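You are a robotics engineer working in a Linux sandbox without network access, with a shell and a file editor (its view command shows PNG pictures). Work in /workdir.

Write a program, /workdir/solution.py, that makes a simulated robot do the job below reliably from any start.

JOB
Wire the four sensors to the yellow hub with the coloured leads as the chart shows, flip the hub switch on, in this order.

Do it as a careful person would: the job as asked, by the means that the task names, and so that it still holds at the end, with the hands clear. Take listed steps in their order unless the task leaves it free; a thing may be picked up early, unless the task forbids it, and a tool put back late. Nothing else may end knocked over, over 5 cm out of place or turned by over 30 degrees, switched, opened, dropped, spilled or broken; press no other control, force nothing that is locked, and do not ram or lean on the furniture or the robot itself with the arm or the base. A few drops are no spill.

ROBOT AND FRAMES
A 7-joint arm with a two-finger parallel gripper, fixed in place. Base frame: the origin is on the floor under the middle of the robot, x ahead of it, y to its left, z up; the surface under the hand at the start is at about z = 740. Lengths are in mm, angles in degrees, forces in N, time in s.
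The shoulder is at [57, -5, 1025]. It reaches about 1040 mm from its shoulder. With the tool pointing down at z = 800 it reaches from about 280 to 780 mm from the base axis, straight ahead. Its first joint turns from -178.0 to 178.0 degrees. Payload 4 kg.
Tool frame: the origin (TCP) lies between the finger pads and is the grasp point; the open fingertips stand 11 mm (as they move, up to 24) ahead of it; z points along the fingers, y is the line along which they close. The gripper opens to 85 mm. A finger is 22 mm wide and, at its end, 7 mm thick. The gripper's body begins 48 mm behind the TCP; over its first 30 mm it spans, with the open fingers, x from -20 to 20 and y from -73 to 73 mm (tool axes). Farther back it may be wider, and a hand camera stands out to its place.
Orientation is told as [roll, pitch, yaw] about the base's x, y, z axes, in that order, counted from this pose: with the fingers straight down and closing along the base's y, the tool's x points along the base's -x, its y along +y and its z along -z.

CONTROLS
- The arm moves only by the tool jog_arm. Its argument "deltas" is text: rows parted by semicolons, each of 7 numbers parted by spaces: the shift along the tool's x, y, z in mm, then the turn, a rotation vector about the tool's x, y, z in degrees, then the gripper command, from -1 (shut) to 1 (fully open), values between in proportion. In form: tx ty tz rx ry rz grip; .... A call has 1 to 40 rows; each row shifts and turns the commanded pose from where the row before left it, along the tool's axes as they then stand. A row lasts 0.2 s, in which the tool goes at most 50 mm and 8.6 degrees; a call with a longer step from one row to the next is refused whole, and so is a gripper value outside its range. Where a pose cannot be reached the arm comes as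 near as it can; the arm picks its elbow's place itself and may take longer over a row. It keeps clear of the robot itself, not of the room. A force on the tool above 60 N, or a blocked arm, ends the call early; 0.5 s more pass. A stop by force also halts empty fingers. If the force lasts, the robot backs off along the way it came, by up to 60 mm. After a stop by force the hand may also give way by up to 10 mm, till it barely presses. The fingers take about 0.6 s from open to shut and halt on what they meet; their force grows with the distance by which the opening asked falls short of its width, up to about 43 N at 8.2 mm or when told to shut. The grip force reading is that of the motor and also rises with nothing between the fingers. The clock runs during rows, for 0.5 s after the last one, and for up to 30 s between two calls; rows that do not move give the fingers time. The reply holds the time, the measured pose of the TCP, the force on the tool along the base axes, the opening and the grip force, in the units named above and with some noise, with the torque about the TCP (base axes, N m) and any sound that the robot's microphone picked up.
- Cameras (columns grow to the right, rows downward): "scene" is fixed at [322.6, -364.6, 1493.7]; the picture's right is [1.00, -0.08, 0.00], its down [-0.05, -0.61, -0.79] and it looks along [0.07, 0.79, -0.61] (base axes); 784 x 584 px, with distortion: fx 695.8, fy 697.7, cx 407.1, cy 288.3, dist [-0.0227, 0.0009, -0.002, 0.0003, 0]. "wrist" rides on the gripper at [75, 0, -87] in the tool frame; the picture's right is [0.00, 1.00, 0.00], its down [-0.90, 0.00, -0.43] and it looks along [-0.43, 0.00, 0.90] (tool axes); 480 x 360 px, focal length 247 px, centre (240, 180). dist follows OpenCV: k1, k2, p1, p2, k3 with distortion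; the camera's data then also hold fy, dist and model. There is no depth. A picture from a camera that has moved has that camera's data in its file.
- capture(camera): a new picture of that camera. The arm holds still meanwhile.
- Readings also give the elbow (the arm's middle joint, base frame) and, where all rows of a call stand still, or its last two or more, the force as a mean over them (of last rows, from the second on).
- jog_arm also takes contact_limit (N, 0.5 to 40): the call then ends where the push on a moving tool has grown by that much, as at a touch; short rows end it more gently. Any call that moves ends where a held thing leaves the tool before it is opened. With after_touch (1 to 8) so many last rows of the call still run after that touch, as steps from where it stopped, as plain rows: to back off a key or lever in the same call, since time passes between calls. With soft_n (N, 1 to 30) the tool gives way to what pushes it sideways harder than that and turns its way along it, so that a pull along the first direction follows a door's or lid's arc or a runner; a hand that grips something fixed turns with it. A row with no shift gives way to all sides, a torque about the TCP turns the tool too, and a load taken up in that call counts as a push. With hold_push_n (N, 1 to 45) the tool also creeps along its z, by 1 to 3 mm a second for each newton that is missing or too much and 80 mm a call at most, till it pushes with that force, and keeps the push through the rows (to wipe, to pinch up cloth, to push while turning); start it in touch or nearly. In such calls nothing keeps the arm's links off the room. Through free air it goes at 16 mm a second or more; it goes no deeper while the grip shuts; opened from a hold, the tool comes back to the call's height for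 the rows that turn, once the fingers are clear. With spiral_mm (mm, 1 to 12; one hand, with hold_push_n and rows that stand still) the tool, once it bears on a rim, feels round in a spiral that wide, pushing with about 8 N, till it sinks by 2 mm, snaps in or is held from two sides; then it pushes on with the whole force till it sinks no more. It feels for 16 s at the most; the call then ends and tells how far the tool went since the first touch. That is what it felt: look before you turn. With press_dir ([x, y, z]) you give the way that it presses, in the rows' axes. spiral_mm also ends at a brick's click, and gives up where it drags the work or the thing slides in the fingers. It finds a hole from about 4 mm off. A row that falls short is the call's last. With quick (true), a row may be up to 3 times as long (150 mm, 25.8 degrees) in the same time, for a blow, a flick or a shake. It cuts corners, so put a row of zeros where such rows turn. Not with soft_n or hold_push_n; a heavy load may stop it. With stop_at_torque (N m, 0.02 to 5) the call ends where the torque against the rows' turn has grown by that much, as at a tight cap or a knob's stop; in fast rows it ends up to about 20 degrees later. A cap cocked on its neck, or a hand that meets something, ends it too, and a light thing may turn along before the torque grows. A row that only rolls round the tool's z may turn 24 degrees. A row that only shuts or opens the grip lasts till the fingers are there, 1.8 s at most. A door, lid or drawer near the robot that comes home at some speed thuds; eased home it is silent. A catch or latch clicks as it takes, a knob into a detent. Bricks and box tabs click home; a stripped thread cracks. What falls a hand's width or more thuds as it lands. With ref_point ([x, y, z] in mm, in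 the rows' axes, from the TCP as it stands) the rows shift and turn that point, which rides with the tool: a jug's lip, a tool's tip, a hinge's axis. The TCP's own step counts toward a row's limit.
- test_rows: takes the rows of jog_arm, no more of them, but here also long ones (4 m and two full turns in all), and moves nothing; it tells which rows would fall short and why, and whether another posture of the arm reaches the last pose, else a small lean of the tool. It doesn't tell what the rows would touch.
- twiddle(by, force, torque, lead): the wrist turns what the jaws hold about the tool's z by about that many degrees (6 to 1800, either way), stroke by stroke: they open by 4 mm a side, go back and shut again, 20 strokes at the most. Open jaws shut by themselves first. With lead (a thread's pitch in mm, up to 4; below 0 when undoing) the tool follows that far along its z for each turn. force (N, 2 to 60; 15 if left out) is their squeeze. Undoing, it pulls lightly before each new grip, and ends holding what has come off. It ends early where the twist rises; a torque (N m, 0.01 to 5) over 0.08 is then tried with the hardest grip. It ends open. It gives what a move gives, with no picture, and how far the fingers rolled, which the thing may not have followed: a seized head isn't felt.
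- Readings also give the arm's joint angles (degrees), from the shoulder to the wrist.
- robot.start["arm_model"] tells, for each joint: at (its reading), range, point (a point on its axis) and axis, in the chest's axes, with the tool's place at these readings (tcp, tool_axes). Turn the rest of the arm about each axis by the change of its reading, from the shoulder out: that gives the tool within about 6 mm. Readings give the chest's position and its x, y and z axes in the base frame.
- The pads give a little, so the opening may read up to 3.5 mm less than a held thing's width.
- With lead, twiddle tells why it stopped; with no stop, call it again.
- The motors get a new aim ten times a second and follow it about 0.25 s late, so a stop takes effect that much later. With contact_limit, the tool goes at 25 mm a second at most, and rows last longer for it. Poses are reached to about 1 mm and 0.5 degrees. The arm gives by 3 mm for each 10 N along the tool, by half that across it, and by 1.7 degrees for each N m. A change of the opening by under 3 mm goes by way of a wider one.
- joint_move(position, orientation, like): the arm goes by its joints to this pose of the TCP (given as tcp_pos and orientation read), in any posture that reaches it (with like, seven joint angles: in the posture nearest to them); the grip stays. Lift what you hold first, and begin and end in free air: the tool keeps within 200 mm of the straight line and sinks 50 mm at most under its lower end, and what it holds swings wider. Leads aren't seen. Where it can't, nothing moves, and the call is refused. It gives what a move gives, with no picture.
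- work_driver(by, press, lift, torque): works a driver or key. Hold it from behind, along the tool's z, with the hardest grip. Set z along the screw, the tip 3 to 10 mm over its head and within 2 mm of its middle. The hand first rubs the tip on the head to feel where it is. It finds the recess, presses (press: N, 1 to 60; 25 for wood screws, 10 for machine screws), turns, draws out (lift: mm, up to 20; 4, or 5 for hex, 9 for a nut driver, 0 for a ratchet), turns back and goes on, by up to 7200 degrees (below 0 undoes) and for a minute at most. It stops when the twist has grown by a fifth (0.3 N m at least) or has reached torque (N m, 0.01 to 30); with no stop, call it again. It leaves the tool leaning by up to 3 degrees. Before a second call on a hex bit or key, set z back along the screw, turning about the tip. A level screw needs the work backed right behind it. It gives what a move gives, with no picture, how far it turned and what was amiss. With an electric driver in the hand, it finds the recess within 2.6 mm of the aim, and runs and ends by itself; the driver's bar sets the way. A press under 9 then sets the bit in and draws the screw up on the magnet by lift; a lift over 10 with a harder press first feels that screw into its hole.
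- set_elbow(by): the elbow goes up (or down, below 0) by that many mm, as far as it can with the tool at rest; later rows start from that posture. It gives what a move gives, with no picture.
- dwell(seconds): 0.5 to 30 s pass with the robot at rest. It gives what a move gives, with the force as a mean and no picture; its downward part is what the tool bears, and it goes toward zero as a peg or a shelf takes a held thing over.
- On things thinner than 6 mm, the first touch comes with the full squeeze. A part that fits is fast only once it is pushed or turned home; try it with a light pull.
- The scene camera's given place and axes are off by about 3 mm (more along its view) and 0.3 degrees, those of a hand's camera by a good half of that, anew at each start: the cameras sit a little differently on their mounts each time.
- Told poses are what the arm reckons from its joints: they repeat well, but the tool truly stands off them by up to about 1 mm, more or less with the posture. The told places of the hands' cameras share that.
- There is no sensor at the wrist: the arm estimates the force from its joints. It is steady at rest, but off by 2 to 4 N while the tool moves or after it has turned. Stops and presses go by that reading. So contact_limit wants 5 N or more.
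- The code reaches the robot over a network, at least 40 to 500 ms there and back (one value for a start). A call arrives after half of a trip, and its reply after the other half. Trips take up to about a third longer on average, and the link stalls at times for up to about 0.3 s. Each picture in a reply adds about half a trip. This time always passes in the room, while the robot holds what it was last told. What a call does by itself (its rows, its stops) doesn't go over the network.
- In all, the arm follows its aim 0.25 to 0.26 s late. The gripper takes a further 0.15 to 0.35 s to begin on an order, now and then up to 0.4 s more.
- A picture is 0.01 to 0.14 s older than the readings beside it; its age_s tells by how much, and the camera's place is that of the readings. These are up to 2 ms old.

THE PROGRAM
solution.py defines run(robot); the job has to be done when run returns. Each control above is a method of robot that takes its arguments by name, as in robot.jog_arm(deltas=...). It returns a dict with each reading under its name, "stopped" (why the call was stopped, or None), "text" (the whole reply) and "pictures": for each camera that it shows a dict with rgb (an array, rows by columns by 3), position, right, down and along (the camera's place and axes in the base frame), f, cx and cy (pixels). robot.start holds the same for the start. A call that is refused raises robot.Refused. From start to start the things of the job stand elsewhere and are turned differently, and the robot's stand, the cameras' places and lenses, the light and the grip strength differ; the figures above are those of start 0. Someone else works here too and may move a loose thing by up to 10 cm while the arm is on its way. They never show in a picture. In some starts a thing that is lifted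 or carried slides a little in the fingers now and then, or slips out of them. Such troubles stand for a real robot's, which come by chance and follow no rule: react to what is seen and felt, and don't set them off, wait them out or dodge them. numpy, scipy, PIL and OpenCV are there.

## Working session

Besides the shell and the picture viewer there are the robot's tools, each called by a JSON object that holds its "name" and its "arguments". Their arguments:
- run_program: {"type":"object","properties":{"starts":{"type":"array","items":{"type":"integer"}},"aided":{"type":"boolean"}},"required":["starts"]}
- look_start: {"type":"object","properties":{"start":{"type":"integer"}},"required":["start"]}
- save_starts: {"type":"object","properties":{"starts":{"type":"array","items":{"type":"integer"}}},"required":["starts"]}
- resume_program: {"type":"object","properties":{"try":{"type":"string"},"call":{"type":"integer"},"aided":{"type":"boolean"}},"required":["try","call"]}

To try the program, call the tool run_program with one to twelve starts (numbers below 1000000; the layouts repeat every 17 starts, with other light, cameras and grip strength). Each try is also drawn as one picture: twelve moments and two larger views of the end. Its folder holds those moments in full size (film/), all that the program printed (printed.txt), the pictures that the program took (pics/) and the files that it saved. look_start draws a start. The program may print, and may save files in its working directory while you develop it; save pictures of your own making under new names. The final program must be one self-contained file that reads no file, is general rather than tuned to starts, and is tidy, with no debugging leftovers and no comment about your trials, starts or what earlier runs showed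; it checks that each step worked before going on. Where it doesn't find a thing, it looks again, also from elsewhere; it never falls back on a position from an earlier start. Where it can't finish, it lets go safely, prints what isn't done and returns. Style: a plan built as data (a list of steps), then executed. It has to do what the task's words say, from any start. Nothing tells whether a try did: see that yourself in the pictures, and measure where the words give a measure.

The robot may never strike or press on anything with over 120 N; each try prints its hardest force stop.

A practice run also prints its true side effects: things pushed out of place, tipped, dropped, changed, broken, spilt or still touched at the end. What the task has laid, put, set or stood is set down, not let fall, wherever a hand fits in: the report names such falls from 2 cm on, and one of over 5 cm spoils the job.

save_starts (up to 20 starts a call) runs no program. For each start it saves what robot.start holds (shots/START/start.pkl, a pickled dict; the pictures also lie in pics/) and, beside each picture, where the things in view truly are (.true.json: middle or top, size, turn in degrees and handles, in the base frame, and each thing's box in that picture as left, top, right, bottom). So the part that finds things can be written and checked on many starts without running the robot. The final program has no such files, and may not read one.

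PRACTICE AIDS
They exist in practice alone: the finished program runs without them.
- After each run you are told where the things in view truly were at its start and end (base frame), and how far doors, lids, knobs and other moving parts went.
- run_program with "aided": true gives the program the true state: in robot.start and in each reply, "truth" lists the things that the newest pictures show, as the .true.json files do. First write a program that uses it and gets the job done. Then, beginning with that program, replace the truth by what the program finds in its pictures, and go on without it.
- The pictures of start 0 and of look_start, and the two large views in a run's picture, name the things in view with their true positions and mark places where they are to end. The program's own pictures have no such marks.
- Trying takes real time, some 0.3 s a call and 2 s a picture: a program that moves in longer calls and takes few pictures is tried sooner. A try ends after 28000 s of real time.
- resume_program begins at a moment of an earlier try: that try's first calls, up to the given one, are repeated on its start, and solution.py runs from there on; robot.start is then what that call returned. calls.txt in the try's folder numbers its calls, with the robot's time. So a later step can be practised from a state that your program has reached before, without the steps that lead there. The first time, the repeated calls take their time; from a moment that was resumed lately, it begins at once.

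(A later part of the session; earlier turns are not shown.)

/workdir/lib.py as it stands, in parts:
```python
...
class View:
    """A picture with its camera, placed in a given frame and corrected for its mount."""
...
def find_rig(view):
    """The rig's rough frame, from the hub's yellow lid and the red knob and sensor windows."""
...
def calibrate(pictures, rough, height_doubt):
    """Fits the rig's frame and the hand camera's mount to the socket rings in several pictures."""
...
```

{"name": "run_program", "arguments": {"starts": [1015,1016,1017,1018,1019,48211,130777,262144,405913,577001,731055,999331]}}

```text
start 1015: the program ran to its end; ended at 419 s after 266 calls; force stops 0; side effects: none; picture: runs/018_start1015/film.png
truly, at the start (base frame, mm): yellow lead middle [101.0, 446.0, 743.0]; yellow plug middle [223.0, 493.0, 747.0], turned -81.0 degrees; yellow plug middle [232.0, 440.0, 747.0], turned -81.0 degrees; black lead middle [355.0, 269.0, 743.0]; black plug middle [424.0, 380.0, 747.0], turned -44.0 degrees; black plug middle [463.0, 342.0, 747.0], turned -44.0 degrees; orange lead middle [384.0, 164.0, 743.0]; orange plug middle [473.0, 259.0, 747.0], turned -55.0 degrees; orange plug middle [504.0, 215.0, 747.0], turned -55.0 degrees; blue lead middle [292.0, 364.0, 743.0]; blue plug middle [340.0, 486.0, 747.0], turned -33.0 degrees; blue plug middle [385.0, 456.0, 747.0], turned -33.0 degrees; hub switch middle [489.0, 489.0, 831.0], turned to 0.0 degrees (shut 0.0, open 90.0)
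truly, at the end (base frame, mm): yellow lead middle [286.0, 464.0, 762.0]; yellow plug middle [292.0, 625.0, 786.0], turned -45.0 degrees; yellow plug middle [445.0, 473.0, 785.0], turned -45.0 degrees; black lead middle [419.0, 336.0, 761.0]; black plug middle [416.0, 501.0, 785.0], turned -45.0 degrees; black plug middle [586.0, 331.0, 785.0], turned -45.0 degrees; orange lead middle [482.0, 261.0, 761.0]; orange plug middle [529.0, 388.0, 785.0], turned -46.0 degrees; orange plug middle [625.0, 293.0, 785.0], turned -45.0 degrees; blue lead middle [337.0, 417.0, 761.0]; blue plug middle [331.0, 586.0, 785.0], turned -45.0 degrees; blue plug middle [501.0, 416.0, 785.0], turned -45.0 degrees; hub switch middle [489.0, 489.0, 831.0], turned to 89.8 degrees (shut 0.0, open 90.0); wiring chart middle [667.0, 582.0, 873.0], turned -46.0 degrees
truly, parts that move: hub switch turns from 0 (shut) to 90 (open) degrees: 0 at the start, 0 to 89.8 on the way, 89.8 at the end
The chart shows yellow: LOW to 3, blue: MID to 5, black: HIGH to 2, orange: TOP to 6
Done: the sensors are wired as the chart shows and the hub is switched on.

start 1016: the program ran to its end; ended at 386 s after 273 calls; force stops 0; side effects: none; picture: runs/018_start1016/film.png
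truly, at the start (base frame, mm): yellow lead middle [209.0, 326.0, 743.0]; yellow plug middle [239.0, 454.0, 747.0], turned -25.0 degrees; yellow plug middle [288.0, 431.0, 747.0], turned -25.0 degrees; black lead middle [415.0, 126.0, 744.0]; black plug middle [422.0, 257.0, 747.0], turned -15.0 degrees; black plug middle [474.0, 243.0, 747.0], turned -15.0 degrees; orange lead middle [516.0, 25.0, 743.0]; orange plug middle [551.0, 151.0, 747.0], turned -27.0 degrees; orange plug middle [599.0, 127.0, 747.0], turned -27.0 degrees; blue lead middle [386.0, 218.0, 743.0]; blue plug middle [419.0, 345.0, 747.0], turned -26.0 degrees; blue plug middle [467.0, 321.0, 747.0], turned -26.0 degrees; hub switch middle [525.0, 383.0, 831.0], turned to 0.0 degrees (shut 0.0, open 90.0)
truly, at the end (base frame, mm): yellow lead middle [319.0, 359.0, 763.0]; yellow plug middle [328.0, 519.0, 785.0], turned -45.0 degrees; yellow plug middle [480.0, 367.0, 785.0], turned -45.0 degrees; black lead middle [456.0, 227.0, 763.0]; black plug middle [452.0, 395.0, 786.0], turned -44.0 degrees; black plug middle [621.0, 225.0, 785.0], turned -45.0 degrees; orange lead middle [526.0, 144.0, 761.0]; orange plug middle [565.0, 282.0, 785.0], turned -45.0 degrees; orange plug middle [660.0, 186.0, 785.0], turned -45.0 degrees; blue lead middle [371.0, 313.0, 760.0]; blue plug middle [367.0, 480.0, 785.0], turned -45.0 degrees; blue plug middle [536.0, 310.0, 785.0], turned -45.0 degrees; hub switch middle [525.0, 383.0, 831.0], turned to 90.0 degrees (shut 0.0, open 90.0); wiring chart middle [706.0, 491.0, 873.0], turned -47.0 degrees
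truly, parts that move: hub switch turns from 0 (shut) to 90 (open) degrees: 0 at the start, 0 to 90 on the way, 90 at the end
The chart shows yellow: LOW to 3, blue: MID to 5, black: HIGH to 2, orange: TOP to 6
Done: the sensors are wired as the chart shows and the hub is switched on.

start 1017: the program ran to its end; ended at 520 s after 287 calls; force stops 0; side effects: none; picture: runs/018_start1017/film.png
truly, at the start (base frame, mm): yellow lead middle [158.0, 466.0, 743.0]; yellow plug middle [261.0, 546.0, 747.0], turned -64.0 degrees; yellow plug middle [285.0, 497.0, 747.0], turned -64.0 degrees; black lead middle [313.0, 282.0, 743.0]; black plug middle [408.0, 372.0, 747.0], turned -58.0 degrees; black plug middle [436.0, 326.0, 747.0], turned -58.0 degrees; orange lead middle [397.0, 151.0, 743.0]; orange plug middle [450.0, 271.0, 747.0], turned -36.0 degrees; orange plug middle [494.0, 239.0, 747.0], turned -36.0 degrees; blue lead middle [356.0, 344.0, 748.0]; blue plug middle [371.0, 473.0, 747.0], turned -17.0 degrees; blue plug middle [422.0, 457.0, 747.0], turned -17.0 degrees; hub switch middle [489.0, 489.0, 831.0], turned to 0.0 degrees (shut 0.0, open 90.0)
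truly, at the end (base frame, mm): yellow lead middle [285.0, 465.0, 761.0]; yellow plug middle [293.0, 625.0, 785.0], turned -45.0 degrees; yellow plug middle [445.0, 473.0, 785.0], turned -45.0 degrees; black lead middle [421.0, 333.0, 761.0]; black plug middle [416.0, 501.0, 785.0], turned -44.0 degrees; black plug middle [586.0, 331.0, 785.0], turned -45.0 degrees; orange lead middle [491.0, 250.0, 761.0]; orange plug middle [529.0, 388.0, 785.0], turned -45.0 degrees; orange plug middle [625.0, 292.0, 785.0], turned -45.0 degrees; blue lead middle [337.0, 418.0, 763.0]; blue plug middle [331.0, 586.0, 784.0], turned -45.0 degrees; blue plug middle [501.0, 416.0, 785.0], turned -45.0 degrees; hub switch middle [489.0, 489.0, 831.0], turned to 89.9 degrees (shut 0.0, open 90.0); wiring chart middle [656.0, 618.0, 873.0], turned -48.0 degrees
truly, parts that move: hub switch turns from 0 (shut) to 90 (open) degrees: 0 at the start, 0 to 90 on the way, 89.9 at the end
The chart shows yellow: LOW to 3, blue: MID to 5, black: HIGH to 2, orange: TOP to 6
Done: the sensors are wired as the chart shows and the hub is switched on.

start 1018: the program ran to its end; ended at 449 s after 269 calls; force stops 0; side effects: none; picture: runs/018_start1018/film.png
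truly, at the start (base frame, mm): yellow lead middle [215.0, 366.0, 744.0]; yellow plug middle [304.0, 464.0, 747.0], turned -54.0 degrees; yellow plug middle [331.0, 422.0, 747.0], turned -49.0 degrees; black lead middle [381.0, 247.0, 743.0]; black plug middle [490.0, 318.0, 747.0], turned -69.0 degrees; black plug middle [510.0, 267.0, 747.0], turned -69.0 degrees; orange lead middle [549.0, 162.0, 743.0]; orange plug middle [649.0, 247.0, 747.0], turned -62.0 degrees; orange plug middle [674.0, 199.0, 747.0], turned -62.0 degrees; blue lead middle [274.0, 410.0, 743.0]; blue plug middle [397.0, 452.0, 747.0], turned -82.0 degrees; blue plug middle [405.0, 398.0, 747.0], turned -82.0 degrees; hub switch middle [560.0, 419.0, 831.0], turned to 0.0 degrees (shut 0.0, open 90.0)
truly, at the end (base frame, mm): yellow lead middle [354.0, 395.0, 763.0]; yellow plug middle [363.0, 554.0, 785.0], turned -45.0 degrees; yellow plug middle [515.0, 402.0, 786.0], turned -46.0 degrees; black lead middle [490.0, 265.0, 762.0]; black plug middle [487.0, 430.0, 785.0], turned -45.0 degrees; black plug middle [657.0, 261.0, 785.0], turned -45.0 degrees; orange lead middle [554.0, 188.0, 761.0]; orange plug middle [600.0, 317.0, 785.0], turned -45.0 degrees; orange plug middle [696.0, 222.0, 785.0], turned -45.0 degrees; blue lead middle [405.0, 350.0, 761.0]; blue plug middle [402.0, 515.0, 785.0], turned -45.0 degrees; blue plug middle [572.0, 346.0, 785.0], turned -45.0 degrees; hub switch middle [560.0, 419.0, 831.0], turned to 90.0 degrees (shut 0.0, open 90.0); wiring chart middle [744.0, 528.0, 873.0], turned -50.0 degrees
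truly, parts that move: hub switch turns from 0 (shut) to 90 (open) degrees: 0 at the start, 0 to 90 on the way, 90 at the end
The chart shows yellow: LOW to 3, blue: MID to 5, black: HIGH to 2, orange: TOP to 6
Done: the sensors are wired as the chart shows and the hub is switched on.

start 1019: the program ran to its end; ended at 518 s after 298 calls; force stops 0; side effects: none; picture: runs/018_start1019/film.png
truly, at the start (base frame, mm): yellow lead middle [196.0, 366.0, 744.0]; yellow plug middle [227.0, 493.0, 747.0], turned -25.0 degrees; yellow plug middle [276.0, 470.0, 747.0], turned -26.0 degrees; black lead middle [356.0, 322.0, 743.0]; black plug middle [469.0, 387.0, 747.0], turned -72.0 degrees; black plug middle [486.0, 336.0, 747.0], turned -72.0 degrees; orange lead middle [504.0, 180.0, 743.0]; orange plug middle [565.0, 296.0, 747.0], turned -40.0 degrees; orange plug middle [607.0, 261.0, 747.0], turned -40.0 degrees; blue lead middle [251.0, 391.0, 743.0]; blue plug middle [351.0, 476.0, 747.0], turned -62.0 degrees; blue plug middle [376.0, 428.0, 747.0], turned -62.0 degrees; hub switch middle [489.0, 489.0, 831.0], turned to 0.0 degrees (shut 0.0, open 90.0)
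truly, at the end (base frame, mm): yellow lead middle [283.0, 466.0, 762.0]; yellow plug middle [293.0, 625.0, 785.0], turned -45.0 degrees; yellow plug middle [444.0, 473.0, 786.0], turned -45.0 degrees; black lead middle [424.0, 331.0, 759.0]; black plug middle [416.0, 501.0, 784.0], turned -44.0 degrees; black plug middle [586.0, 331.0, 785.0], turned -45.0 degrees; orange lead middle [481.0, 263.0, 760.0]; orange plug middle [529.0, 388.0, 785.0], turned -46.0 degrees; orange plug middle [625.0, 292.0, 785.0], turned -45.0 degrees; blue lead middle [339.0, 416.0, 760.0]; blue plug middle [331.0, 586.0, 785.0], turned -45.0 degrees; blue plug middle [501.0, 416.0, 785.0], turned -45.0 degrees; hub switch middle [489.0, 489.0, 831.0], turned to 89.6 degrees (shut 0.0, open 90.0); wiring chart middle [659.0, 617.0, 873.0], turned -47.0 degrees
truly, parts that move: hub switch turns from 0 (shut) to 90 (open) degrees: 0 at the start, 0 to 89.7 on the way, 89.6 at the end
The chart shows yellow: LOW to 3, blue: MID to 5, black: HIGH to 2, orange: TOP to 6
Done: the sensors are wired as the chart shows and the hub is switched on.

start 48211: the program ran to its end; ended at 494 s after 298 calls; force stops 0; side effects: none; picture: runs/018_start48211/film.png
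truly, at the start (base frame, mm): yellow lead middle [196.0, 366.0, 744.0]; yellow plug middle [227.0, 493.0, 747.0], turned -25.0 degrees; yellow plug middle [276.0, 470.0, 747.0], turned -26.0 degrees; black lead middle [356.0, 322.0, 743.0]; black plug middle [469.0, 387.0, 747.0], turned -72.0 degrees; black plug middle [486.0, 336.0, 747.0], turned -72.0 degrees; orange lead middle [504.0, 180.0, 743.0]; orange plug middle [565.0, 296.0, 747.0], turned -40.0 degrees; orange plug middle [607.0, 261.0, 747.0], turned -40.0 degrees; blue lead middle [251.0, 391.0, 743.0]; blue plug middle [351.0, 476.0, 747.0], turned -62.0 degrees; blue plug middle [376.0, 428.0, 747.0], turned -62.0 degrees; hub switch middle [489.0, 489.0, 831.0], turned to 0.0 degrees (shut 0.0, open 90.0)
truly, at the end (base frame, mm): yellow lead middle [283.0, 467.0, 762.0]; yellow plug middle [293.0, 625.0, 785.0], turned -45.0 degrees; yellow plug middle [444.0, 473.0, 785.0], turned -45.0 degrees; black lead middle [423.0, 332.0, 760.0]; black plug middle [416.0, 501.0, 784.0], turned -44.0 degrees; black plug middle [586.0, 332.0, 785.0], turned -45.0 degrees; orange lead middle [480.0, 264.0, 760.0]; orange plug middle [529.0, 388.0, 785.0], turned -45.0 degrees; orange plug middle [625.0, 293.0, 785.0], turned -45.0 degrees; blue lead middle [339.0, 417.0, 760.0]; blue plug middle [331.0, 586.0, 785.0], turned -45.0 degrees; blue plug middle [501.0, 416.0, 785.0], turned -45.0 degrees; hub switch middle [489.0, 489.0, 831.0], turned to 89.9 degrees (shut 0.0, open 90.0); wiring chart middle [659.0, 617.0, 873.0], turned -47.0 degrees
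truly, parts that move: hub switch turns from 0 (shut) to 90 (open) degrees: 0 at the start, 0 to 89.9 on the way, 89.9 at the end
The chart shows yellow: LOW to 3, blue: MID to 5, black: HIGH to 2, orange: TOP to 6
Done: the sensors are wired as the chart shows and the hub is switched on.

start 130777: the program ran to its end; ended at 440 s after 293 calls; force stops 0; side effects: none; picture: runs/018_start130777/film.png
truly, at the start (base frame, mm): yellow lead middle [209.0, 326.0, 743.0]; yellow plug middle [239.0, 454.0, 747.0], turned -25.0 degrees; yellow plug middle [288.0, 431.0, 747.0], turned -25.0 degrees; black lead middle [415.0, 126.0, 744.0]; black plug middle [422.0, 257.0, 747.0], turned -15.0 degrees; black plug middle [474.0, 243.0, 747.0], turned -15.0 degrees; orange lead middle [516.0, 25.0, 743.0]; orange plug middle [551.0, 151.0, 747.0], turned -27.0 degrees; orange plug middle [599.0, 127.0, 747.0], turned -27.0 degrees; blue lead middle [386.0, 218.0, 743.0]; blue plug middle [419.0, 345.0, 747.0], turned -26.0 degrees; blue plug middle [467.0, 321.0, 747.0], turned -26.0 degrees; hub switch middle [525.0, 383.0, 831.0], turned to 0.0 degrees (shut 0.0, open 90.0)
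truly, at the end (base frame, mm): yellow lead middle [319.0, 359.0, 763.0]; yellow plug middle [328.0, 519.0, 785.0], turned -45.0 degrees; yellow plug middle [480.0, 367.0, 785.0], turned -45.0 degrees; black lead middle [455.0, 228.0, 764.0]; black plug middle [452.0, 395.0, 786.0], turned -45.0 degrees; black plug middle [621.0, 225.0, 785.0], turned -45.0 degrees; orange lead middle [522.0, 148.0, 761.0]; orange plug middle [565.0, 282.0, 785.0], turned -44.0 degrees; orange plug middle [660.0, 186.0, 785.0], turned -45.0 degrees; blue lead middle [372.0, 312.0, 760.0]; blue plug middle [367.0, 480.0, 785.0], turned -44.0 degrees; blue plug middle [537.0, 310.0, 785.0], turned -45.0 degrees; hub switch middle [525.0, 383.0, 831.0], turned to 89.9 degrees (shut 0.0, open 90.0); wiring chart middle [706.0, 491.0, 873.0], turned -47.0 degrees
truly, parts that move: hub switch turns from 0 (shut) to 90 (open) degrees: 0 at the start, 0 to 89.9 on the way, 89.9 at the end
The chart shows yellow: LOW to 3, blue: MID to 5, black: HIGH to 2, orange: TOP to 6
Done: the sensors are wired as the chart shows and the hub is switched on.

start 262144: the program ran to its end; ended at 646 s after 517 calls; force stops 0; side effects: none; picture: runs/018_start262144/film.png
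truly, at the start (base frame, mm): yellow lead middle [192.0, 512.0, 743.0]; yellow plug middle [234.0, 629.0, 747.0], turned -40.0 degrees; yellow plug middle [295.0, 605.0, 747.0], turned -35.0 degrees; black lead middle [365.0, 224.0, 743.0]; black plug middle [393.0, 352.0, 747.0], turned -24.0 degrees; black plug middle [441.0, 329.0, 747.0], turned -30.0 degrees; orange lead middle [394.0, 253.0, 745.0]; orange plug middle [513.0, 307.0, 747.0], turned -79.0 degrees; orange plug middle [525.0, 254.0, 747.0], turned -76.0 degrees; blue lead middle [206.0, 483.0, 745.0]; blue plug middle [329.0, 530.0, 747.0], turned -79.0 degrees; blue plug middle [336.0, 477.0, 747.0], turned -78.0 degrees; hub switch middle [489.0, 489.0, 831.0], turned to 0.0 degrees (shut 0.0, open 90.0)
truly, at the end (base frame, mm): yellow lead middle [288.0, 461.0, 761.0]; yellow plug middle [293.0, 625.0, 785.0], turned -44.0 degrees; yellow plug middle [444.0, 473.0, 785.0], turned -45.0 degrees; black lead middle [418.0, 336.0, 761.0]; black plug middle [416.0, 501.0, 785.0], turned -44.0 degrees; black plug middle [586.0, 332.0, 785.0], turned -46.0 degrees; orange lead middle [478.0, 273.0, 758.0]; orange plug middle [530.0, 387.0, 784.0], turned -41.0 degrees; orange plug middle [625.0, 293.0, 785.0], turned -45.0 degrees; blue lead middle [438.0, 404.0, 784.0]; blue plug middle [332.0, 582.0, 785.0], turned -38.0 degrees; hub switch middle [489.0, 489.0, 831.0], turned to 0.0 degrees (shut 0.0, open 90.0); wiring chart middle [638.0, 625.0, 873.0], turned -48.0 degrees; valve middle [-14.0, 721.0, 752.0], turned 135.0 degrees; split valve middle [106.0, 841.0, 752.0], turned 135.0 degrees; insulating tape middle [424.0, 891.0, 749.0], turned -45.0 degrees
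truly, parts that move: hub switch turns from 0 (shut) to 90 (open) degrees: 0 at the start, 0 to 0 on the way, 0 at the end
The chart shows yellow: LOW to 3, blue: MID to 5, black: HIGH to 2, orange: TOP to 6
seat plug 7 of 8: the fingers closed to 0.0 mm, not on the black plug alone
check the wiring: there is no plug in 5
check the wiring: no loose plug that can be taken is in sight
check the wiring: the blue plug is not where it was seen
check the wiring: the blue plug is not where it was seen
check the wiring: the blue plug is not where it was seen
check the wiring: the blue plug is not where it was seen
check the wiring: no loose plug that can be taken is in sight
check the wiring: the blue plug is not where it was seen
Not done: check the wiring; switch the hub on; take the hand away
The blue lead is not in 5.

start 405913: the program ran to its end; ended at 447 s after 293 calls; force stops 0; side effects: none; picture: runs/018_start405913/film.png
truly, at the start (base frame, mm): yellow lead middle [192.0, 512.0, 743.0]; yellow plug middle [234.0, 629.0, 747.0], turned -40.0 degrees; yellow plug middle [295.0, 605.0, 747.0], turned -35.0 degrees; black lead middle [365.0, 224.0, 743.0]; black plug middle [393.0, 352.0, 747.0], turned -24.0 degrees; black plug middle [441.0, 329.0, 747.0], turned -30.0 degrees; orange lead middle [394.0, 253.0, 745.0]; orange plug middle [513.0, 307.0, 747.0], turned -79.0 degrees; orange plug middle [525.0, 254.0, 747.0], turned -76.0 degrees; blue lead middle [206.0, 483.0, 745.0]; blue plug middle [329.0, 530.0, 747.0], turned -79.0 degrees; blue plug middle [336.0, 477.0, 747.0], turned -78.0 degrees; hub switch middle [489.0, 489.0, 831.0], turned to 0.0 degrees (shut 0.0, open 90.0)
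truly, at the end (base frame, mm): yellow lead middle [283.0, 466.0, 762.0]; yellow plug middle [293.0, 625.0, 785.0], turned -45.0 degrees; yellow plug middle [444.0, 473.0, 785.0], turned -45.0 degrees; black lead middle [419.0, 335.0, 762.0]; black plug middle [416.0, 501.0, 785.0], turned -44.0 degrees; black plug middle [586.0, 331.0, 786.0], turned -45.0 degrees; orange lead middle [486.0, 256.0, 761.0]; orange plug middle [529.0, 388.0, 785.0], turned -45.0 degrees; orange plug middle [625.0, 292.0, 785.0], turned -45.0 degrees; blue lead middle [336.0, 418.0, 762.0]; blue plug middle [331.0, 586.0, 785.0], turned -45.0 degrees; blue plug middle [501.0, 416.0, 785.0], turned -45.0 degrees; hub switch middle [489.0, 489.0, 831.0], turned to 90.0 degrees (shut 0.0, open 90.0); wiring chart middle [638.0, 625.0, 873.0], turned -48.0 degrees
truly, parts that move: hub switch turns from 0 (shut) to 90 (open) degrees: 0 at the start, 0 to 90 on the way, 90 at the end
The chart shows yellow: LOW to 3, blue: MID to 5, black: HIGH to 2, orange: TOP to 6
Done: the sensors are wired as the chart shows and the hub is switched on.

start 577001: the program ran to its end; ended at 615 s after 406 calls; force stops 0; side effects: none; picture: runs/018_start577001/film.png
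truly, at the start (base frame, mm): yellow lead middle [192.0, 512.0, 743.0]; yellow plug middle [234.0, 629.0, 747.0], turned -40.0 degrees; yellow plug middle [295.0, 605.0, 747.0], turned -35.0 degrees; black lead middle [365.0, 224.0, 743.0]; black plug middle [393.0, 352.0, 747.0], turned -24.0 degrees; black plug middle [441.0, 329.0, 747.0], turned -30.0 degrees; orange lead middle [394.0, 253.0, 745.0]; orange plug middle [513.0, 307.0, 747.0], turned -79.0 degrees; orange plug middle [525.0, 254.0, 747.0], turned -76.0 degrees; blue lead middle [206.0, 483.0, 745.0]; blue plug middle [329.0, 530.0, 747.0], turned -79.0 degrees; blue plug middle [336.0, 477.0, 747.0], turned -78.0 degrees; hub switch middle [489.0, 489.0, 831.0], turned to 0.0 degrees (shut 0.0, open 90.0)
truly, at the end (base frame, mm): yellow lead middle [284.0, 465.0, 762.0]; yellow plug middle [292.0, 625.0, 785.0], turned -45.0 degrees; yellow plug middle [444.0, 473.0, 785.0], turned -45.0 degrees; black lead middle [417.0, 337.0, 761.0]; black plug middle [416.0, 501.0, 785.0], turned -45.0 degrees; black plug middle [586.0, 332.0, 785.0], turned -46.0 degrees; orange lead middle [489.0, 252.0, 760.0]; orange plug middle [529.0, 388.0, 785.0], turned -45.0 degrees; orange plug middle [625.0, 293.0, 785.0], turned -45.0 degrees; blue lead middle [343.0, 411.0, 761.0]; blue plug middle [331.0, 584.0, 785.0], turned -41.0 degrees; blue plug middle [501.0, 416.0, 784.0], turned -45.0 degrees; hub switch middle [489.0, 489.0, 831.0], turned to 90.0 degrees (shut 0.0, open 90.0); wiring chart middle [638.0, 625.0, 873.0], turned -48.0 degrees
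truly, parts that move: hub switch turns from 0 (shut) to 90 (open) degrees: 0 at the start, 0 to 90 on the way, 90 at the end
The chart shows yellow: LOW to 3, blue: MID to 5, black: HIGH to 2, orange: TOP to 6
check the wiring: there is no plug in 5
check the wiring: the blue plug is no longer seen under the hand
Done: the sensors are wired as the chart shows and the hub is switched on.

start 731055: the program ran to its end; ended at 1202 s after 714 calls; force stops 0; side effects: none; picture: runs/018_start731055/film.png
truly, at the start (base frame, mm): yellow lead middle [192.0, 512.0, 743.0]; yellow plug middle [234.0, 629.0, 747.0], turned -40.0 degrees; yellow plug middle [295.0, 605.0, 747.0], turned -35.0 degrees; black lead middle [365.0, 224.0, 743.0]; black plug middle [393.0, 352.0, 747.0], turned -24.0 degrees; black plug middle [441.0, 329.0, 747.0], turned -30.0 degrees; orange lead middle [394.0, 253.0, 745.0]; orange plug middle [513.0, 307.0, 747.0], turned -79.0 degrees; orange plug middle [525.0, 254.0, 747.0], turned -76.0 degrees; blue lead middle [206.0, 483.0, 745.0]; blue plug middle [329.0, 530.0, 747.0], turned -79.0 degrees; blue plug middle [336.0, 477.0, 747.0], turned -78.0 degrees; hub switch middle [489.0, 489.0, 831.0], turned to 0.0 degrees (shut 0.0, open 90.0)
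truly, at the end (base frame, mm): yellow lead middle [335.0, 485.0, 775.0]; yellow plug middle [293.0, 624.0, 785.0], turned -42.0 degrees; yellow plug middle [443.0, 471.0, 785.0], turned -46.0 degrees; black lead middle [424.0, 332.0, 758.0]; black plug middle [416.0, 501.0, 785.0], turned -45.0 degrees; black plug middle [584.0, 332.0, 785.0], turned -49.0 degrees; orange lead middle [480.0, 271.0, 757.0]; orange plug middle [529.0, 388.0, 784.0], turned -46.0 degrees; orange plug middle [625.0, 293.0, 785.0], turned -45.0 degrees; blue lead middle [371.0, 455.0, 780.0]; blue plug middle [332.0, 585.0, 786.0], turned -40.0 degrees; blue plug middle [501.0, 416.0, 784.0], turned 138.0 degrees; hub switch middle [489.0, 489.0, 831.0], turned to 89.9 degrees (shut 0.0, open 90.0); wiring chart middle [638.0, 625.0, 873.0], turned -48.0 degrees
truly, parts that move: hub switch turns from 0 (shut) to 90 (open) degrees: 0 at the start, 0 to 89.9 on the way, 89.9 at the end
The chart shows yellow: LOW to 3, blue: MID to 5, black: HIGH to 2, orange: TOP to 6
seat plug 7 of 8: the fingers closed to 0.0 mm, not on the black plug alone
seat plug 7 of 8: the plug slipped out of the fingers
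check the wiring: there is no plug in LOW, 5, 3
check the wiring: the plug slipped out of the fingers
check the wiring: there is no plug in MID
The blue plug did not snap into MID; it is laid down for a new grip.
check the wiring: the blue plug is no longer seen under the hand
The blue plug did not snap into MID; it is laid down for a new grip.
check the wiring: there is no plug in 5
check the wiring: the fingers closed to 0.0 mm, not on the blue plug alone
Done: the sensors are wired as the chart shows and the hub is switched on.

start 999331: the program ran to its end; ended at 386 s after 272 calls; force stops 0; side effects: none; picture: runs/018_start999331/film.png
truly, at the start (base frame, mm): yellow lead middle [130.0, 324.0, 743.0]; yellow plug middle [227.0, 412.0, 747.0], turned -59.0 degrees; yellow plug middle [253.0, 366.0, 747.0], turned -63.0 degrees; black lead middle [319.0, 295.0, 743.0]; black plug middle [438.0, 345.0, 747.0], turned -80.0 degrees; black plug middle [452.0, 291.0, 747.0], turned -80.0 degrees; orange lead middle [451.0, 71.0, 743.0]; orange plug middle [526.0, 178.0, 747.0], turned -47.0 degrees; orange plug middle [563.0, 139.0, 747.0], turned -47.0 degrees; blue lead middle [244.0, 351.0, 744.0]; blue plug middle [339.0, 475.0, 747.0], turned -46.0 degrees; blue plug middle [339.0, 392.0, 747.0], turned -41.0 degrees; hub switch middle [489.0, 419.0, 831.0], turned to 0.0 degrees (shut 0.0, open 90.0)
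truly, at the end (base frame, mm): yellow lead middle [289.0, 390.0, 762.0]; yellow plug middle [292.0, 554.0, 785.0], turned -45.0 degrees; yellow plug middle [445.0, 402.0, 785.0], turned -45.0 degrees; black lead middle [417.0, 267.0, 761.0]; black plug middle [416.0, 430.0, 785.0], turned -45.0 degrees; black plug middle [586.0, 261.0, 785.0], turned -45.0 degrees; orange lead middle [491.0, 179.0, 762.0]; orange plug middle [530.0, 317.0, 785.0], turned -45.0 degrees; orange plug middle [625.0, 222.0, 785.0], turned -45.0 degrees; blue lead middle [333.0, 349.0, 764.0]; blue plug middle [331.0, 515.0, 785.0], turned -45.0 degrees; blue plug middle [501.0, 345.0, 785.0], turned -45.0 degrees; hub switch middle [489.0, 419.0, 831.0], turned to 90.0 degrees (shut 0.0, open 90.0); wiring chart middle [604.0, 591.0, 873.0], turned -47.0 degrees
truly, parts that move: hub switch turns from 0 (shut) to 90 (open) degrees: 0 at the start, 0 to 90 on the way, 90 at the end
The chart shows yellow: LOW to 3, blue: MID to 5, black: HIGH to 2, orange: TOP to 6
Done: the sensors are wired as the chart shows and the hub is switched on.
```

```bash
cd /workdir; ls runs/017_start1003 runs/017_start1003/film; ls runs/017_start1003/pics | tail -4
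```

```text
runs/017_start1003:
calls.txt
film
film.png
pics
printed.txt
solution.py

runs/017_start1003/film:
00_0s.png
01_26s.png
02_44s.png
03_67s.png
04_94s.png
05_124s.png
06_149s.png
07_191s.png
08_244s.png
09_303s.png
10_358s.png
11_434s.png
317_wrist.json
317_wrist.png
327_wrist.json
327_wrist.png
```

View /workdir/runs/018_start262144/film.png

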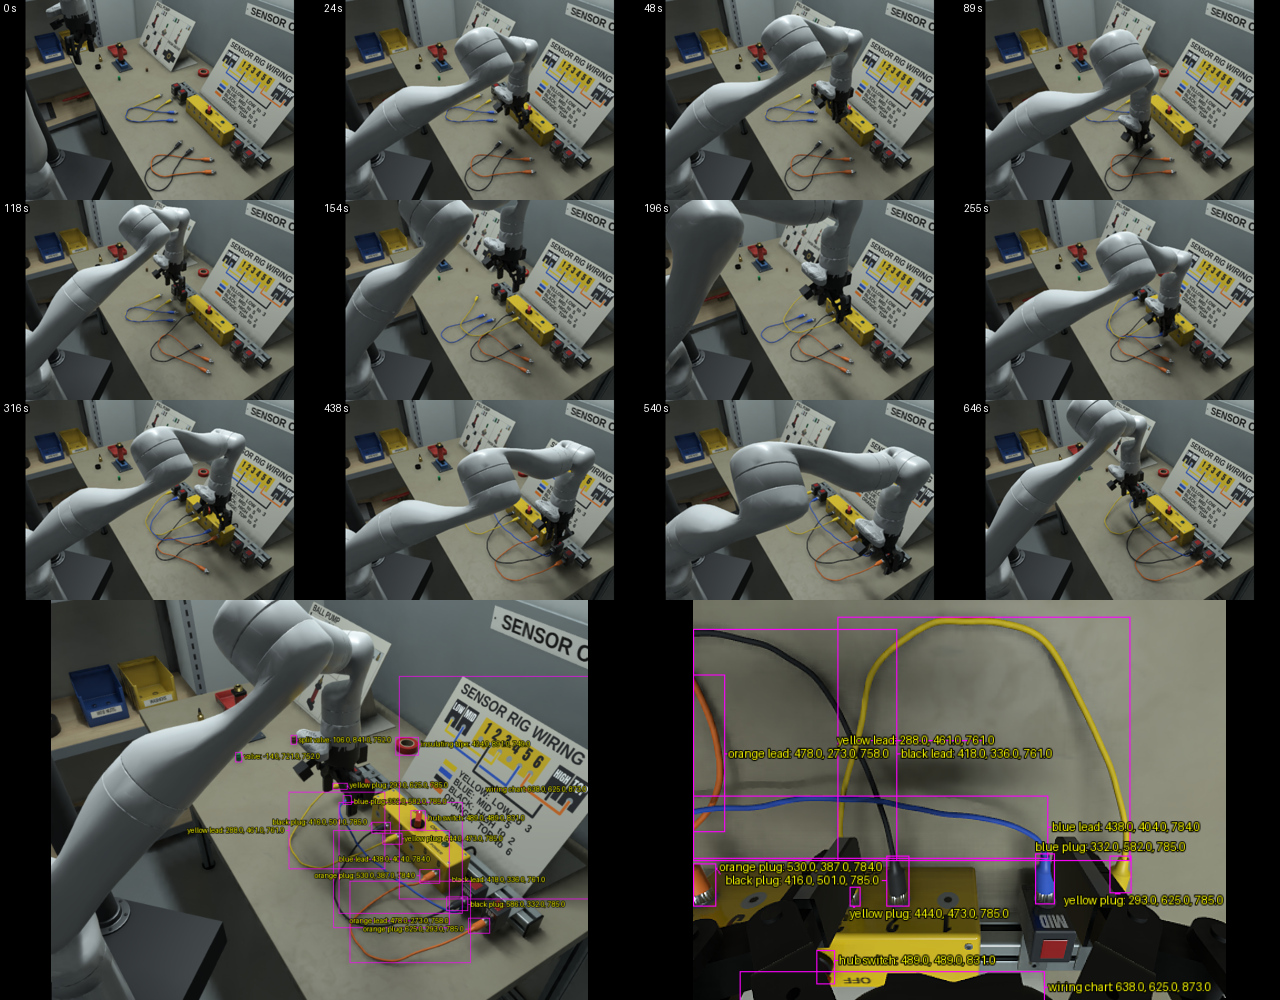

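View /workdir/runs/018_start731055/film.png

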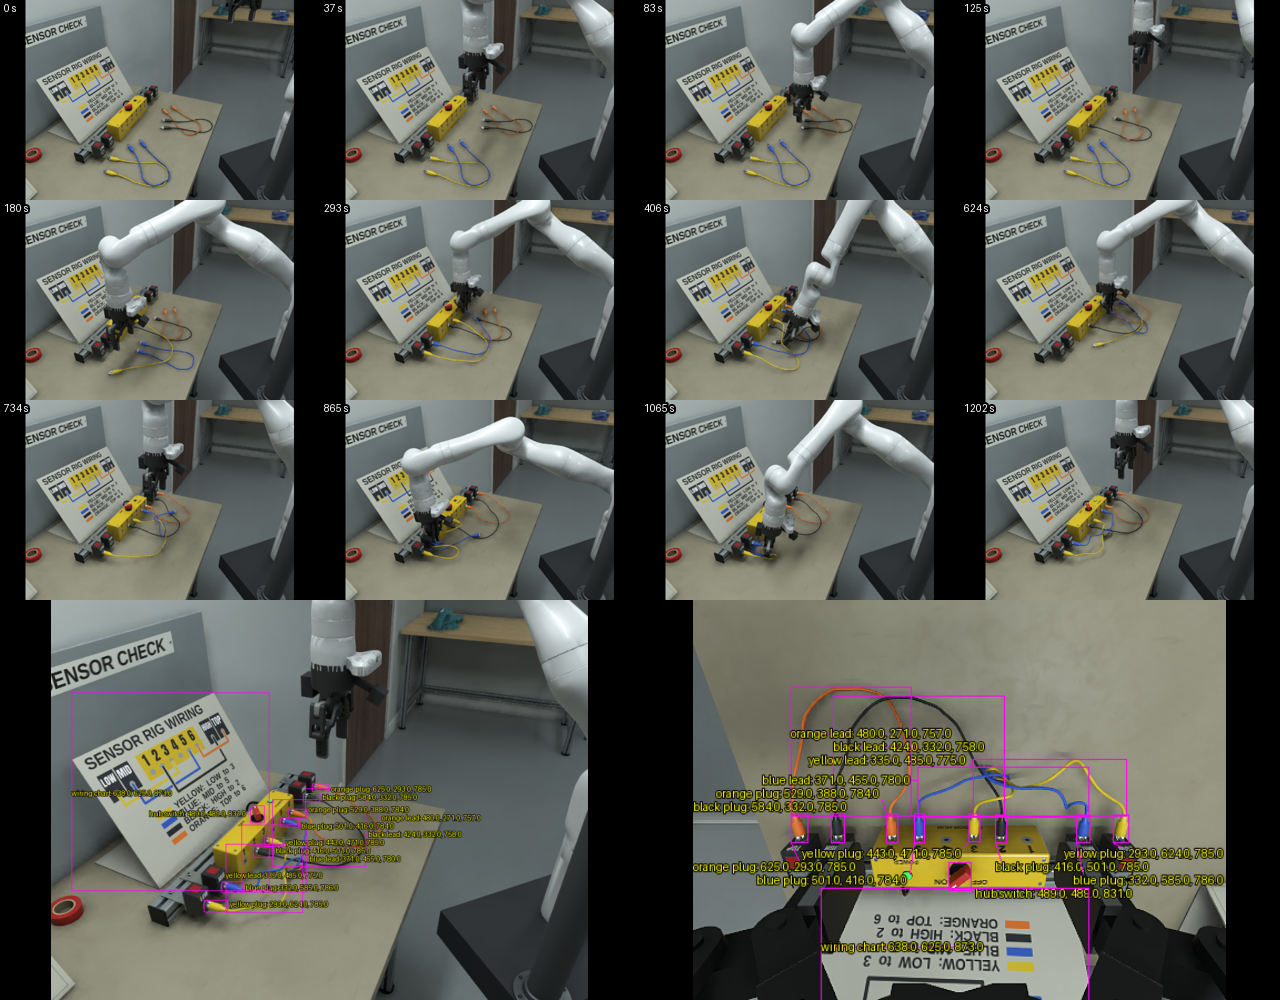

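```bash
cd /workdir && for s in 262144 577001 731055; do ls runs/018_start$s/pics/*.png | xargs -n1 basename | sed 's/_wrist.png//' | tr '\n' ' '; echo; done; cat vw.py
```

```text
000_scene.png 000 001_scene.png 005 008 012 014 016 019 021 023 027 029 033 035 050 052 054 057 059 061 064 067 069 073 077 079 090 092 095 098 100 102 106 109 112 121 124 127 129 132 135 137 141 143 152 154 157 159 161 163 166 169 171 180 182 185 188 190 192 194 197 200 209 212 214 216 219 221 224 227 229 238 240 243 245 248 250 253 261 263 265 268 270 272 274 278 280 289 291 293 295 297 299 301 311 314 316 318 320 322 325 328 331 340 342 344 347 349 351 353 355 358 360 364 366 368 370 373 375 378 381 383 385 387 389 392 394 396 398 400 402 404 406 408 410 412 415 417 420 422 424 426 428 430 432 434 436 439 442 444 446 449 451 453 455 457 459 461 463 465 467 469 471 473 475 477 480 482 484 486 488 490 492 494 496 498 500 502 505 507 509 511 514 516 518 520 523 525 527 529 531 533 535 537 539 541 543 545 548 550 552 554 556 559 561 563 
000_scene.png 000 001_scene.png 005 007 010 013 016 018 020 023 025 027 030 032 047 049 051 054 057 060 063 065 068 072 075 085 087 090 093 095 097 101 104 107 116 119 121 125 127 129 132 135 142 144 147 149 151 153 156 159 161 169 171 173 176 178 180 182 185 188 197 199 201 203 206 208 210 213 220 222 224 227 229 231 233 236 239 247 250 253 255 257 259 261 264 267 275 277 279 282 284 287 289 298 300 303 306 308 310 312 316 318 326 329 331 333 335 337 339 342 344 353 355 357 360 362 364 367 369 372 374 376 380 382 384 387 389 391 403 405 407 409 412 414 416 419 423 425 433 435 437 439 441 450 
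000_scene.png 000 001_scene.png 005 007 010 013 016 018 020 023 025 029 031 034 049 052 056 058 061 064 066 068 071 075 079 090 092 096 099 102 104 107 110 113 122 125 128 132 134 136 138 142 144 153 155 158 160 162 164 167 170 172 181 184 188 190 192 194 196 201 203 213 215 217 220 223 225 227 230 233 241 243 247 249 251 253 255 262 264 266 268 270 273 275 286 288 291 293 295 297 300 303 305 314 316 318 321 323 325 327 331 333 345 347 349 351 354 357 359 362 364 367 369 377 381 383 385 387 390 392 402 404 406 409 412 414 416 419 422 431 433 435 437 440 442 444 448 450 457 459 461 464 466 468 471 474 477 485 487 489 492 495 498 500 502 504 506 508 518 521 523 526 528 530 532 541 544 546 550 552 554 556 559 563 576 578 581 583 585 587 590 593 596 598 601 603 605 609 611 626 628 630 632 634 636 638 641 643 650 652 655 658 660 662 664 666 669 671 673 679 681 683 685 688 690 692 701 703 705 707 709 711 713 723 725 729 731 733 736 738 741 743 752 754 757 759 762 771 
import sys,pickle,cv2,numpy as np
out=sys.argv[1];sc=float(sys.argv[2]);cols=int(sys.argv[3])
ims=[]
for f in sys.argv[4:]:
    if f.endswith('.pkl'):
        d=pickle.load(open(f,'rb'));im=list(d['pictures'].values())[0]['rgb'][:,:,::-1].copy()
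    else: im=cv2.imread(f)
    im=cv2.resize(im,(int(480*sc),int(360*sc)),interpolation=cv2.INTER_CUBIC)
    cv2.putText(im,f.split('/')[-1],(5,15),0,.5,(0,255,0),1)
    ims.append(im)
while len(ims)%cols:ims.append(ims[0]*0)
cv2.imwrite(out,np.vstack([np.hstack(ims[i:i+cols]) for i in range(0,len(ims),cols)]))
```

```bash
cd /workdir && f(){ d=runs/018_start$1/pics; o=$2; shift 2; python3 vw.py $o 0.9 4 $(for n in "$@"; do echo $d/${n}_wrist.png; done); }; f 262144 v/a.png 263 270 274 280 293 297 299 301 314 320 325 342; f 577001 v/b.png 250 257 264 267 277 284 289 300 308 312 316 318
```

```text
(no output)
```

View /workdir/v/a.png

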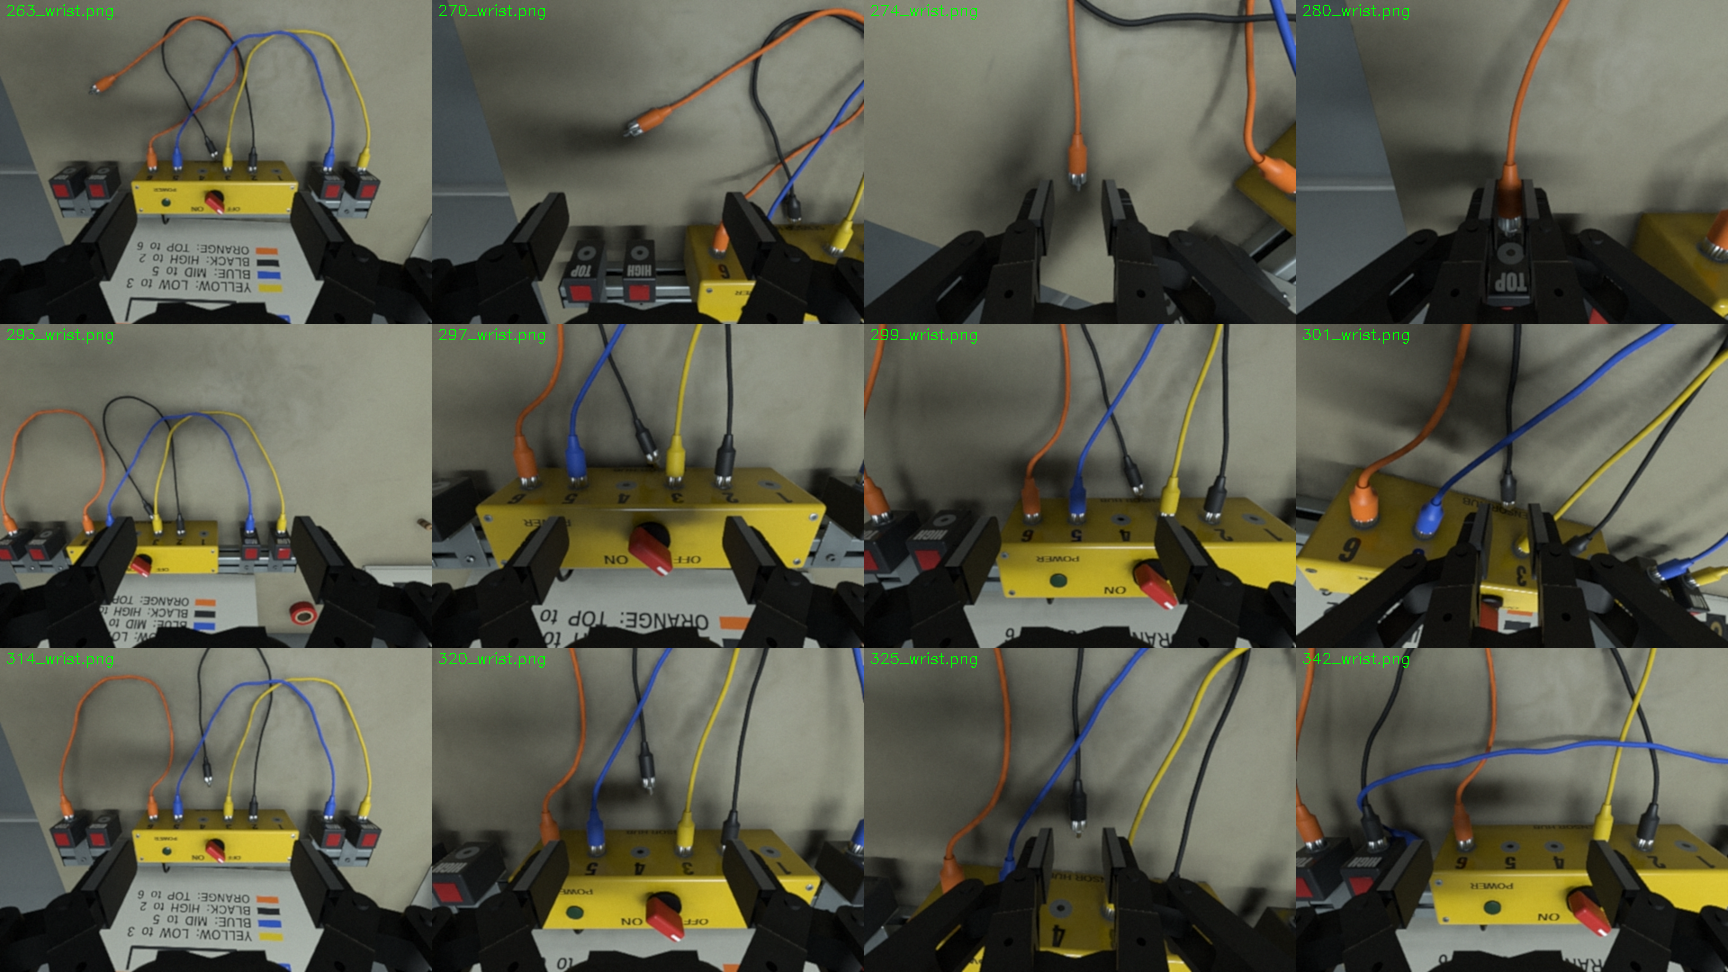

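View /workdir/v/b.png

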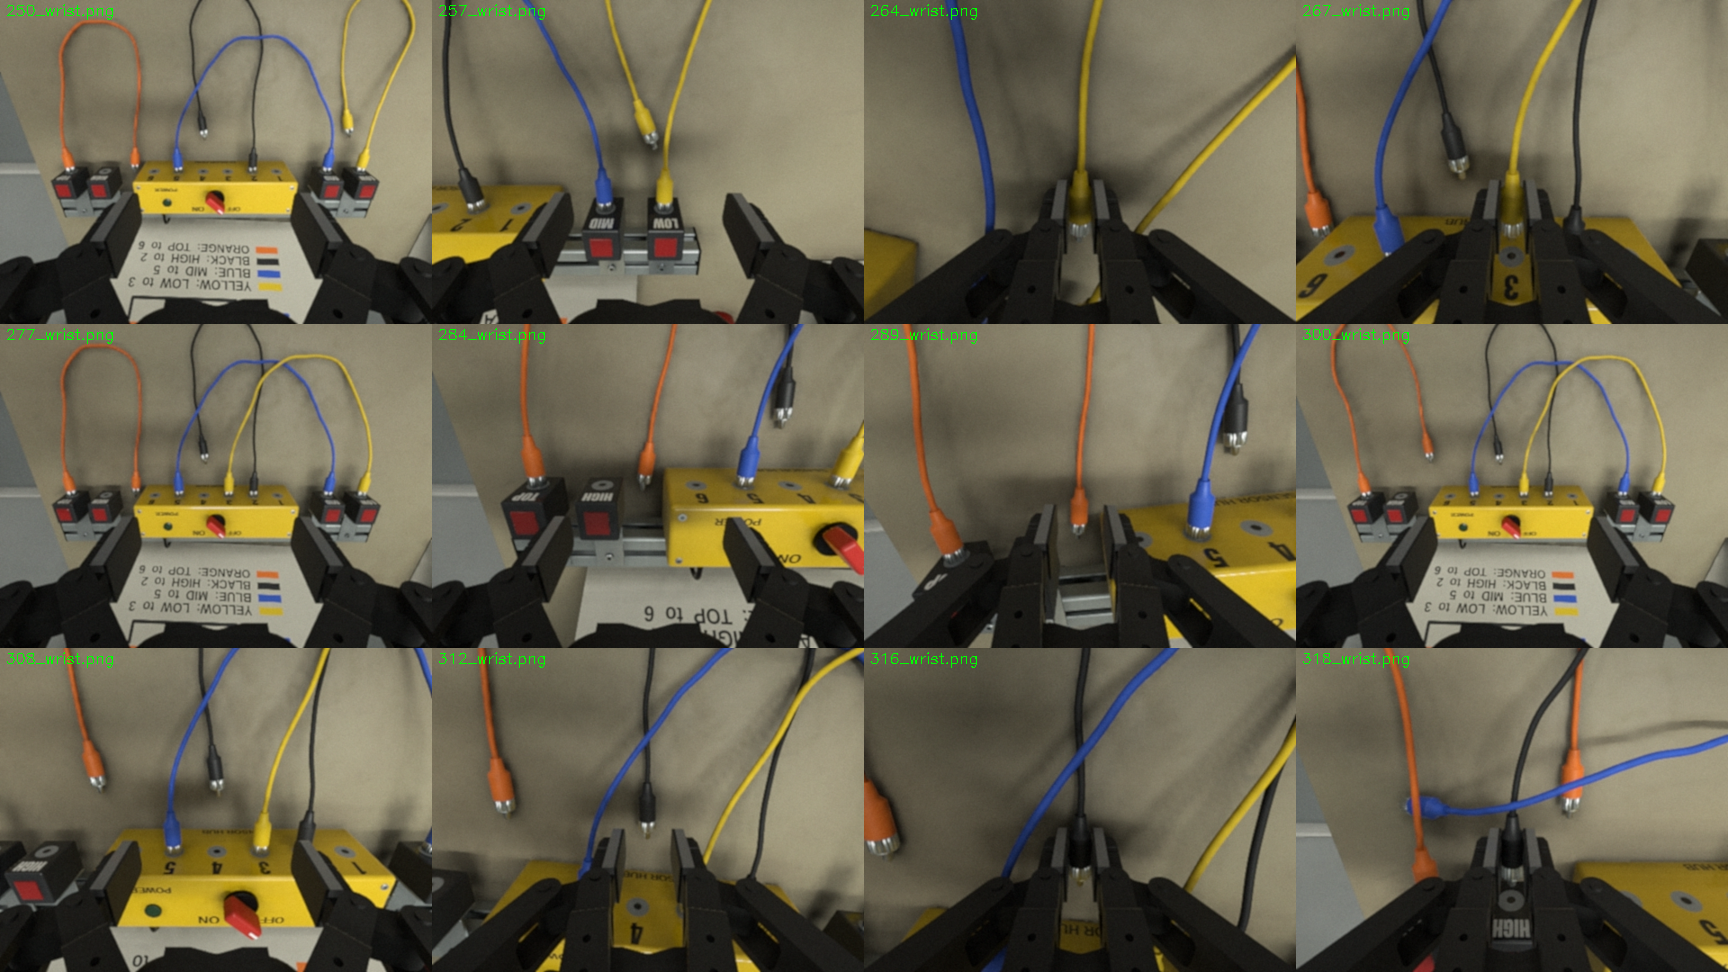

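```bash
cd /workdir && cat runs/018_start577001/pics/312_wrist.json; cat > mkres.py <<'E'
# mkres.py run picnumber -> call number of that capture, and calibration
import sys,glob,json,re,cv2,numpy as np
from lib import *
def load(f):
    j=json.load(open(f[:-3]+'json')); j['rgb']=cv2.imread(f)[:,:,::-1].copy(); return j
def info(run,pic):
    fs=[f for f in sorted(glob.glob(run+'/pics/*.png')) if '/000_' not in f]
    caps=[int(l.split()[0]) for l in open(run+'/calls.txt') if 'capture' in l]
    assert len(fs)==len(caps),(len(fs),len(caps))
    m={int(f.split('/')[-1][:3]):c for f,c in zip(fs,caps)}
    P=[load(f) for f in fs[1:10]]
    fr=find_rig(View(P[0])); fr,mo=calibrate(P[1:],fr,5.0); fr.at[2]=740; fr,mo=calibrate(P[1:],fr,0.02)
    return m[pic],fr,mo
if __name__=='__main__':
    print(info(sys.argv[1],int(sys.argv[2])))
E
python3 mkres.py runs/018_start577001 303;  python3 mkres.py runs/018_start262144 316; d=runs/018_start731055/pics;  python3 vw.py v/a.png 0.9 4 $(for n in 266 275 288 303 316 327 347 359; do echo $d/${n}_wrist.png; done)
```

```text
{"position": [389.6, 346.5, 908.6], "right": [-0.7951, 0.6066, 0.0022], "down": [0.5488, 0.7178, 0.4286], "along": [0.2583, 0.3419, -0.9036], "f": 246.7, "cx": 240.0, "cy": 180.0, "age_s": 0.125}(265, Pose(at=array([488.20539508, 489.85256355, 739.99870829]), axes=array([[ 0.70658151, -0.70763166,  0.        ],
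       [ 0.70763166,  0.70658151,  0.        ],
       [ 0.        ,  0.        ,  1.        ]])), Pose(at=array([-0.0126506 ,  0.96720704, -4.54124857]), axes=array([[ 9.99991260e-01,  4.15467535e-03, -4.67661758e-04],
       [-4.15409838e-03,  9.99990618e-01,  1.22801894e-03],
       [ 4.72759390e-04, -1.22606550e-03,  9.99999137e-01]])))
(279, Pose(at=array([489.35236209, 489.69674669, 739.99919476]), axes=array([[ 0.70668095, -0.70753236,  0.        ],
       [ 0.70753236,  0.70668095,  0.        ],
       [ 0.        ,  0.        ,  1.        ]])), Pose(at=array([ 1.31448815,  2.24698246, -0.97284991]), axes=array([[ 0.99998867, -0.0044683 , -0.00164237],
       [ 0.00446628,  0.99998927, -0.00123252],
       [ 0.00164786,  0.00122517,  0.99999789]])))
```

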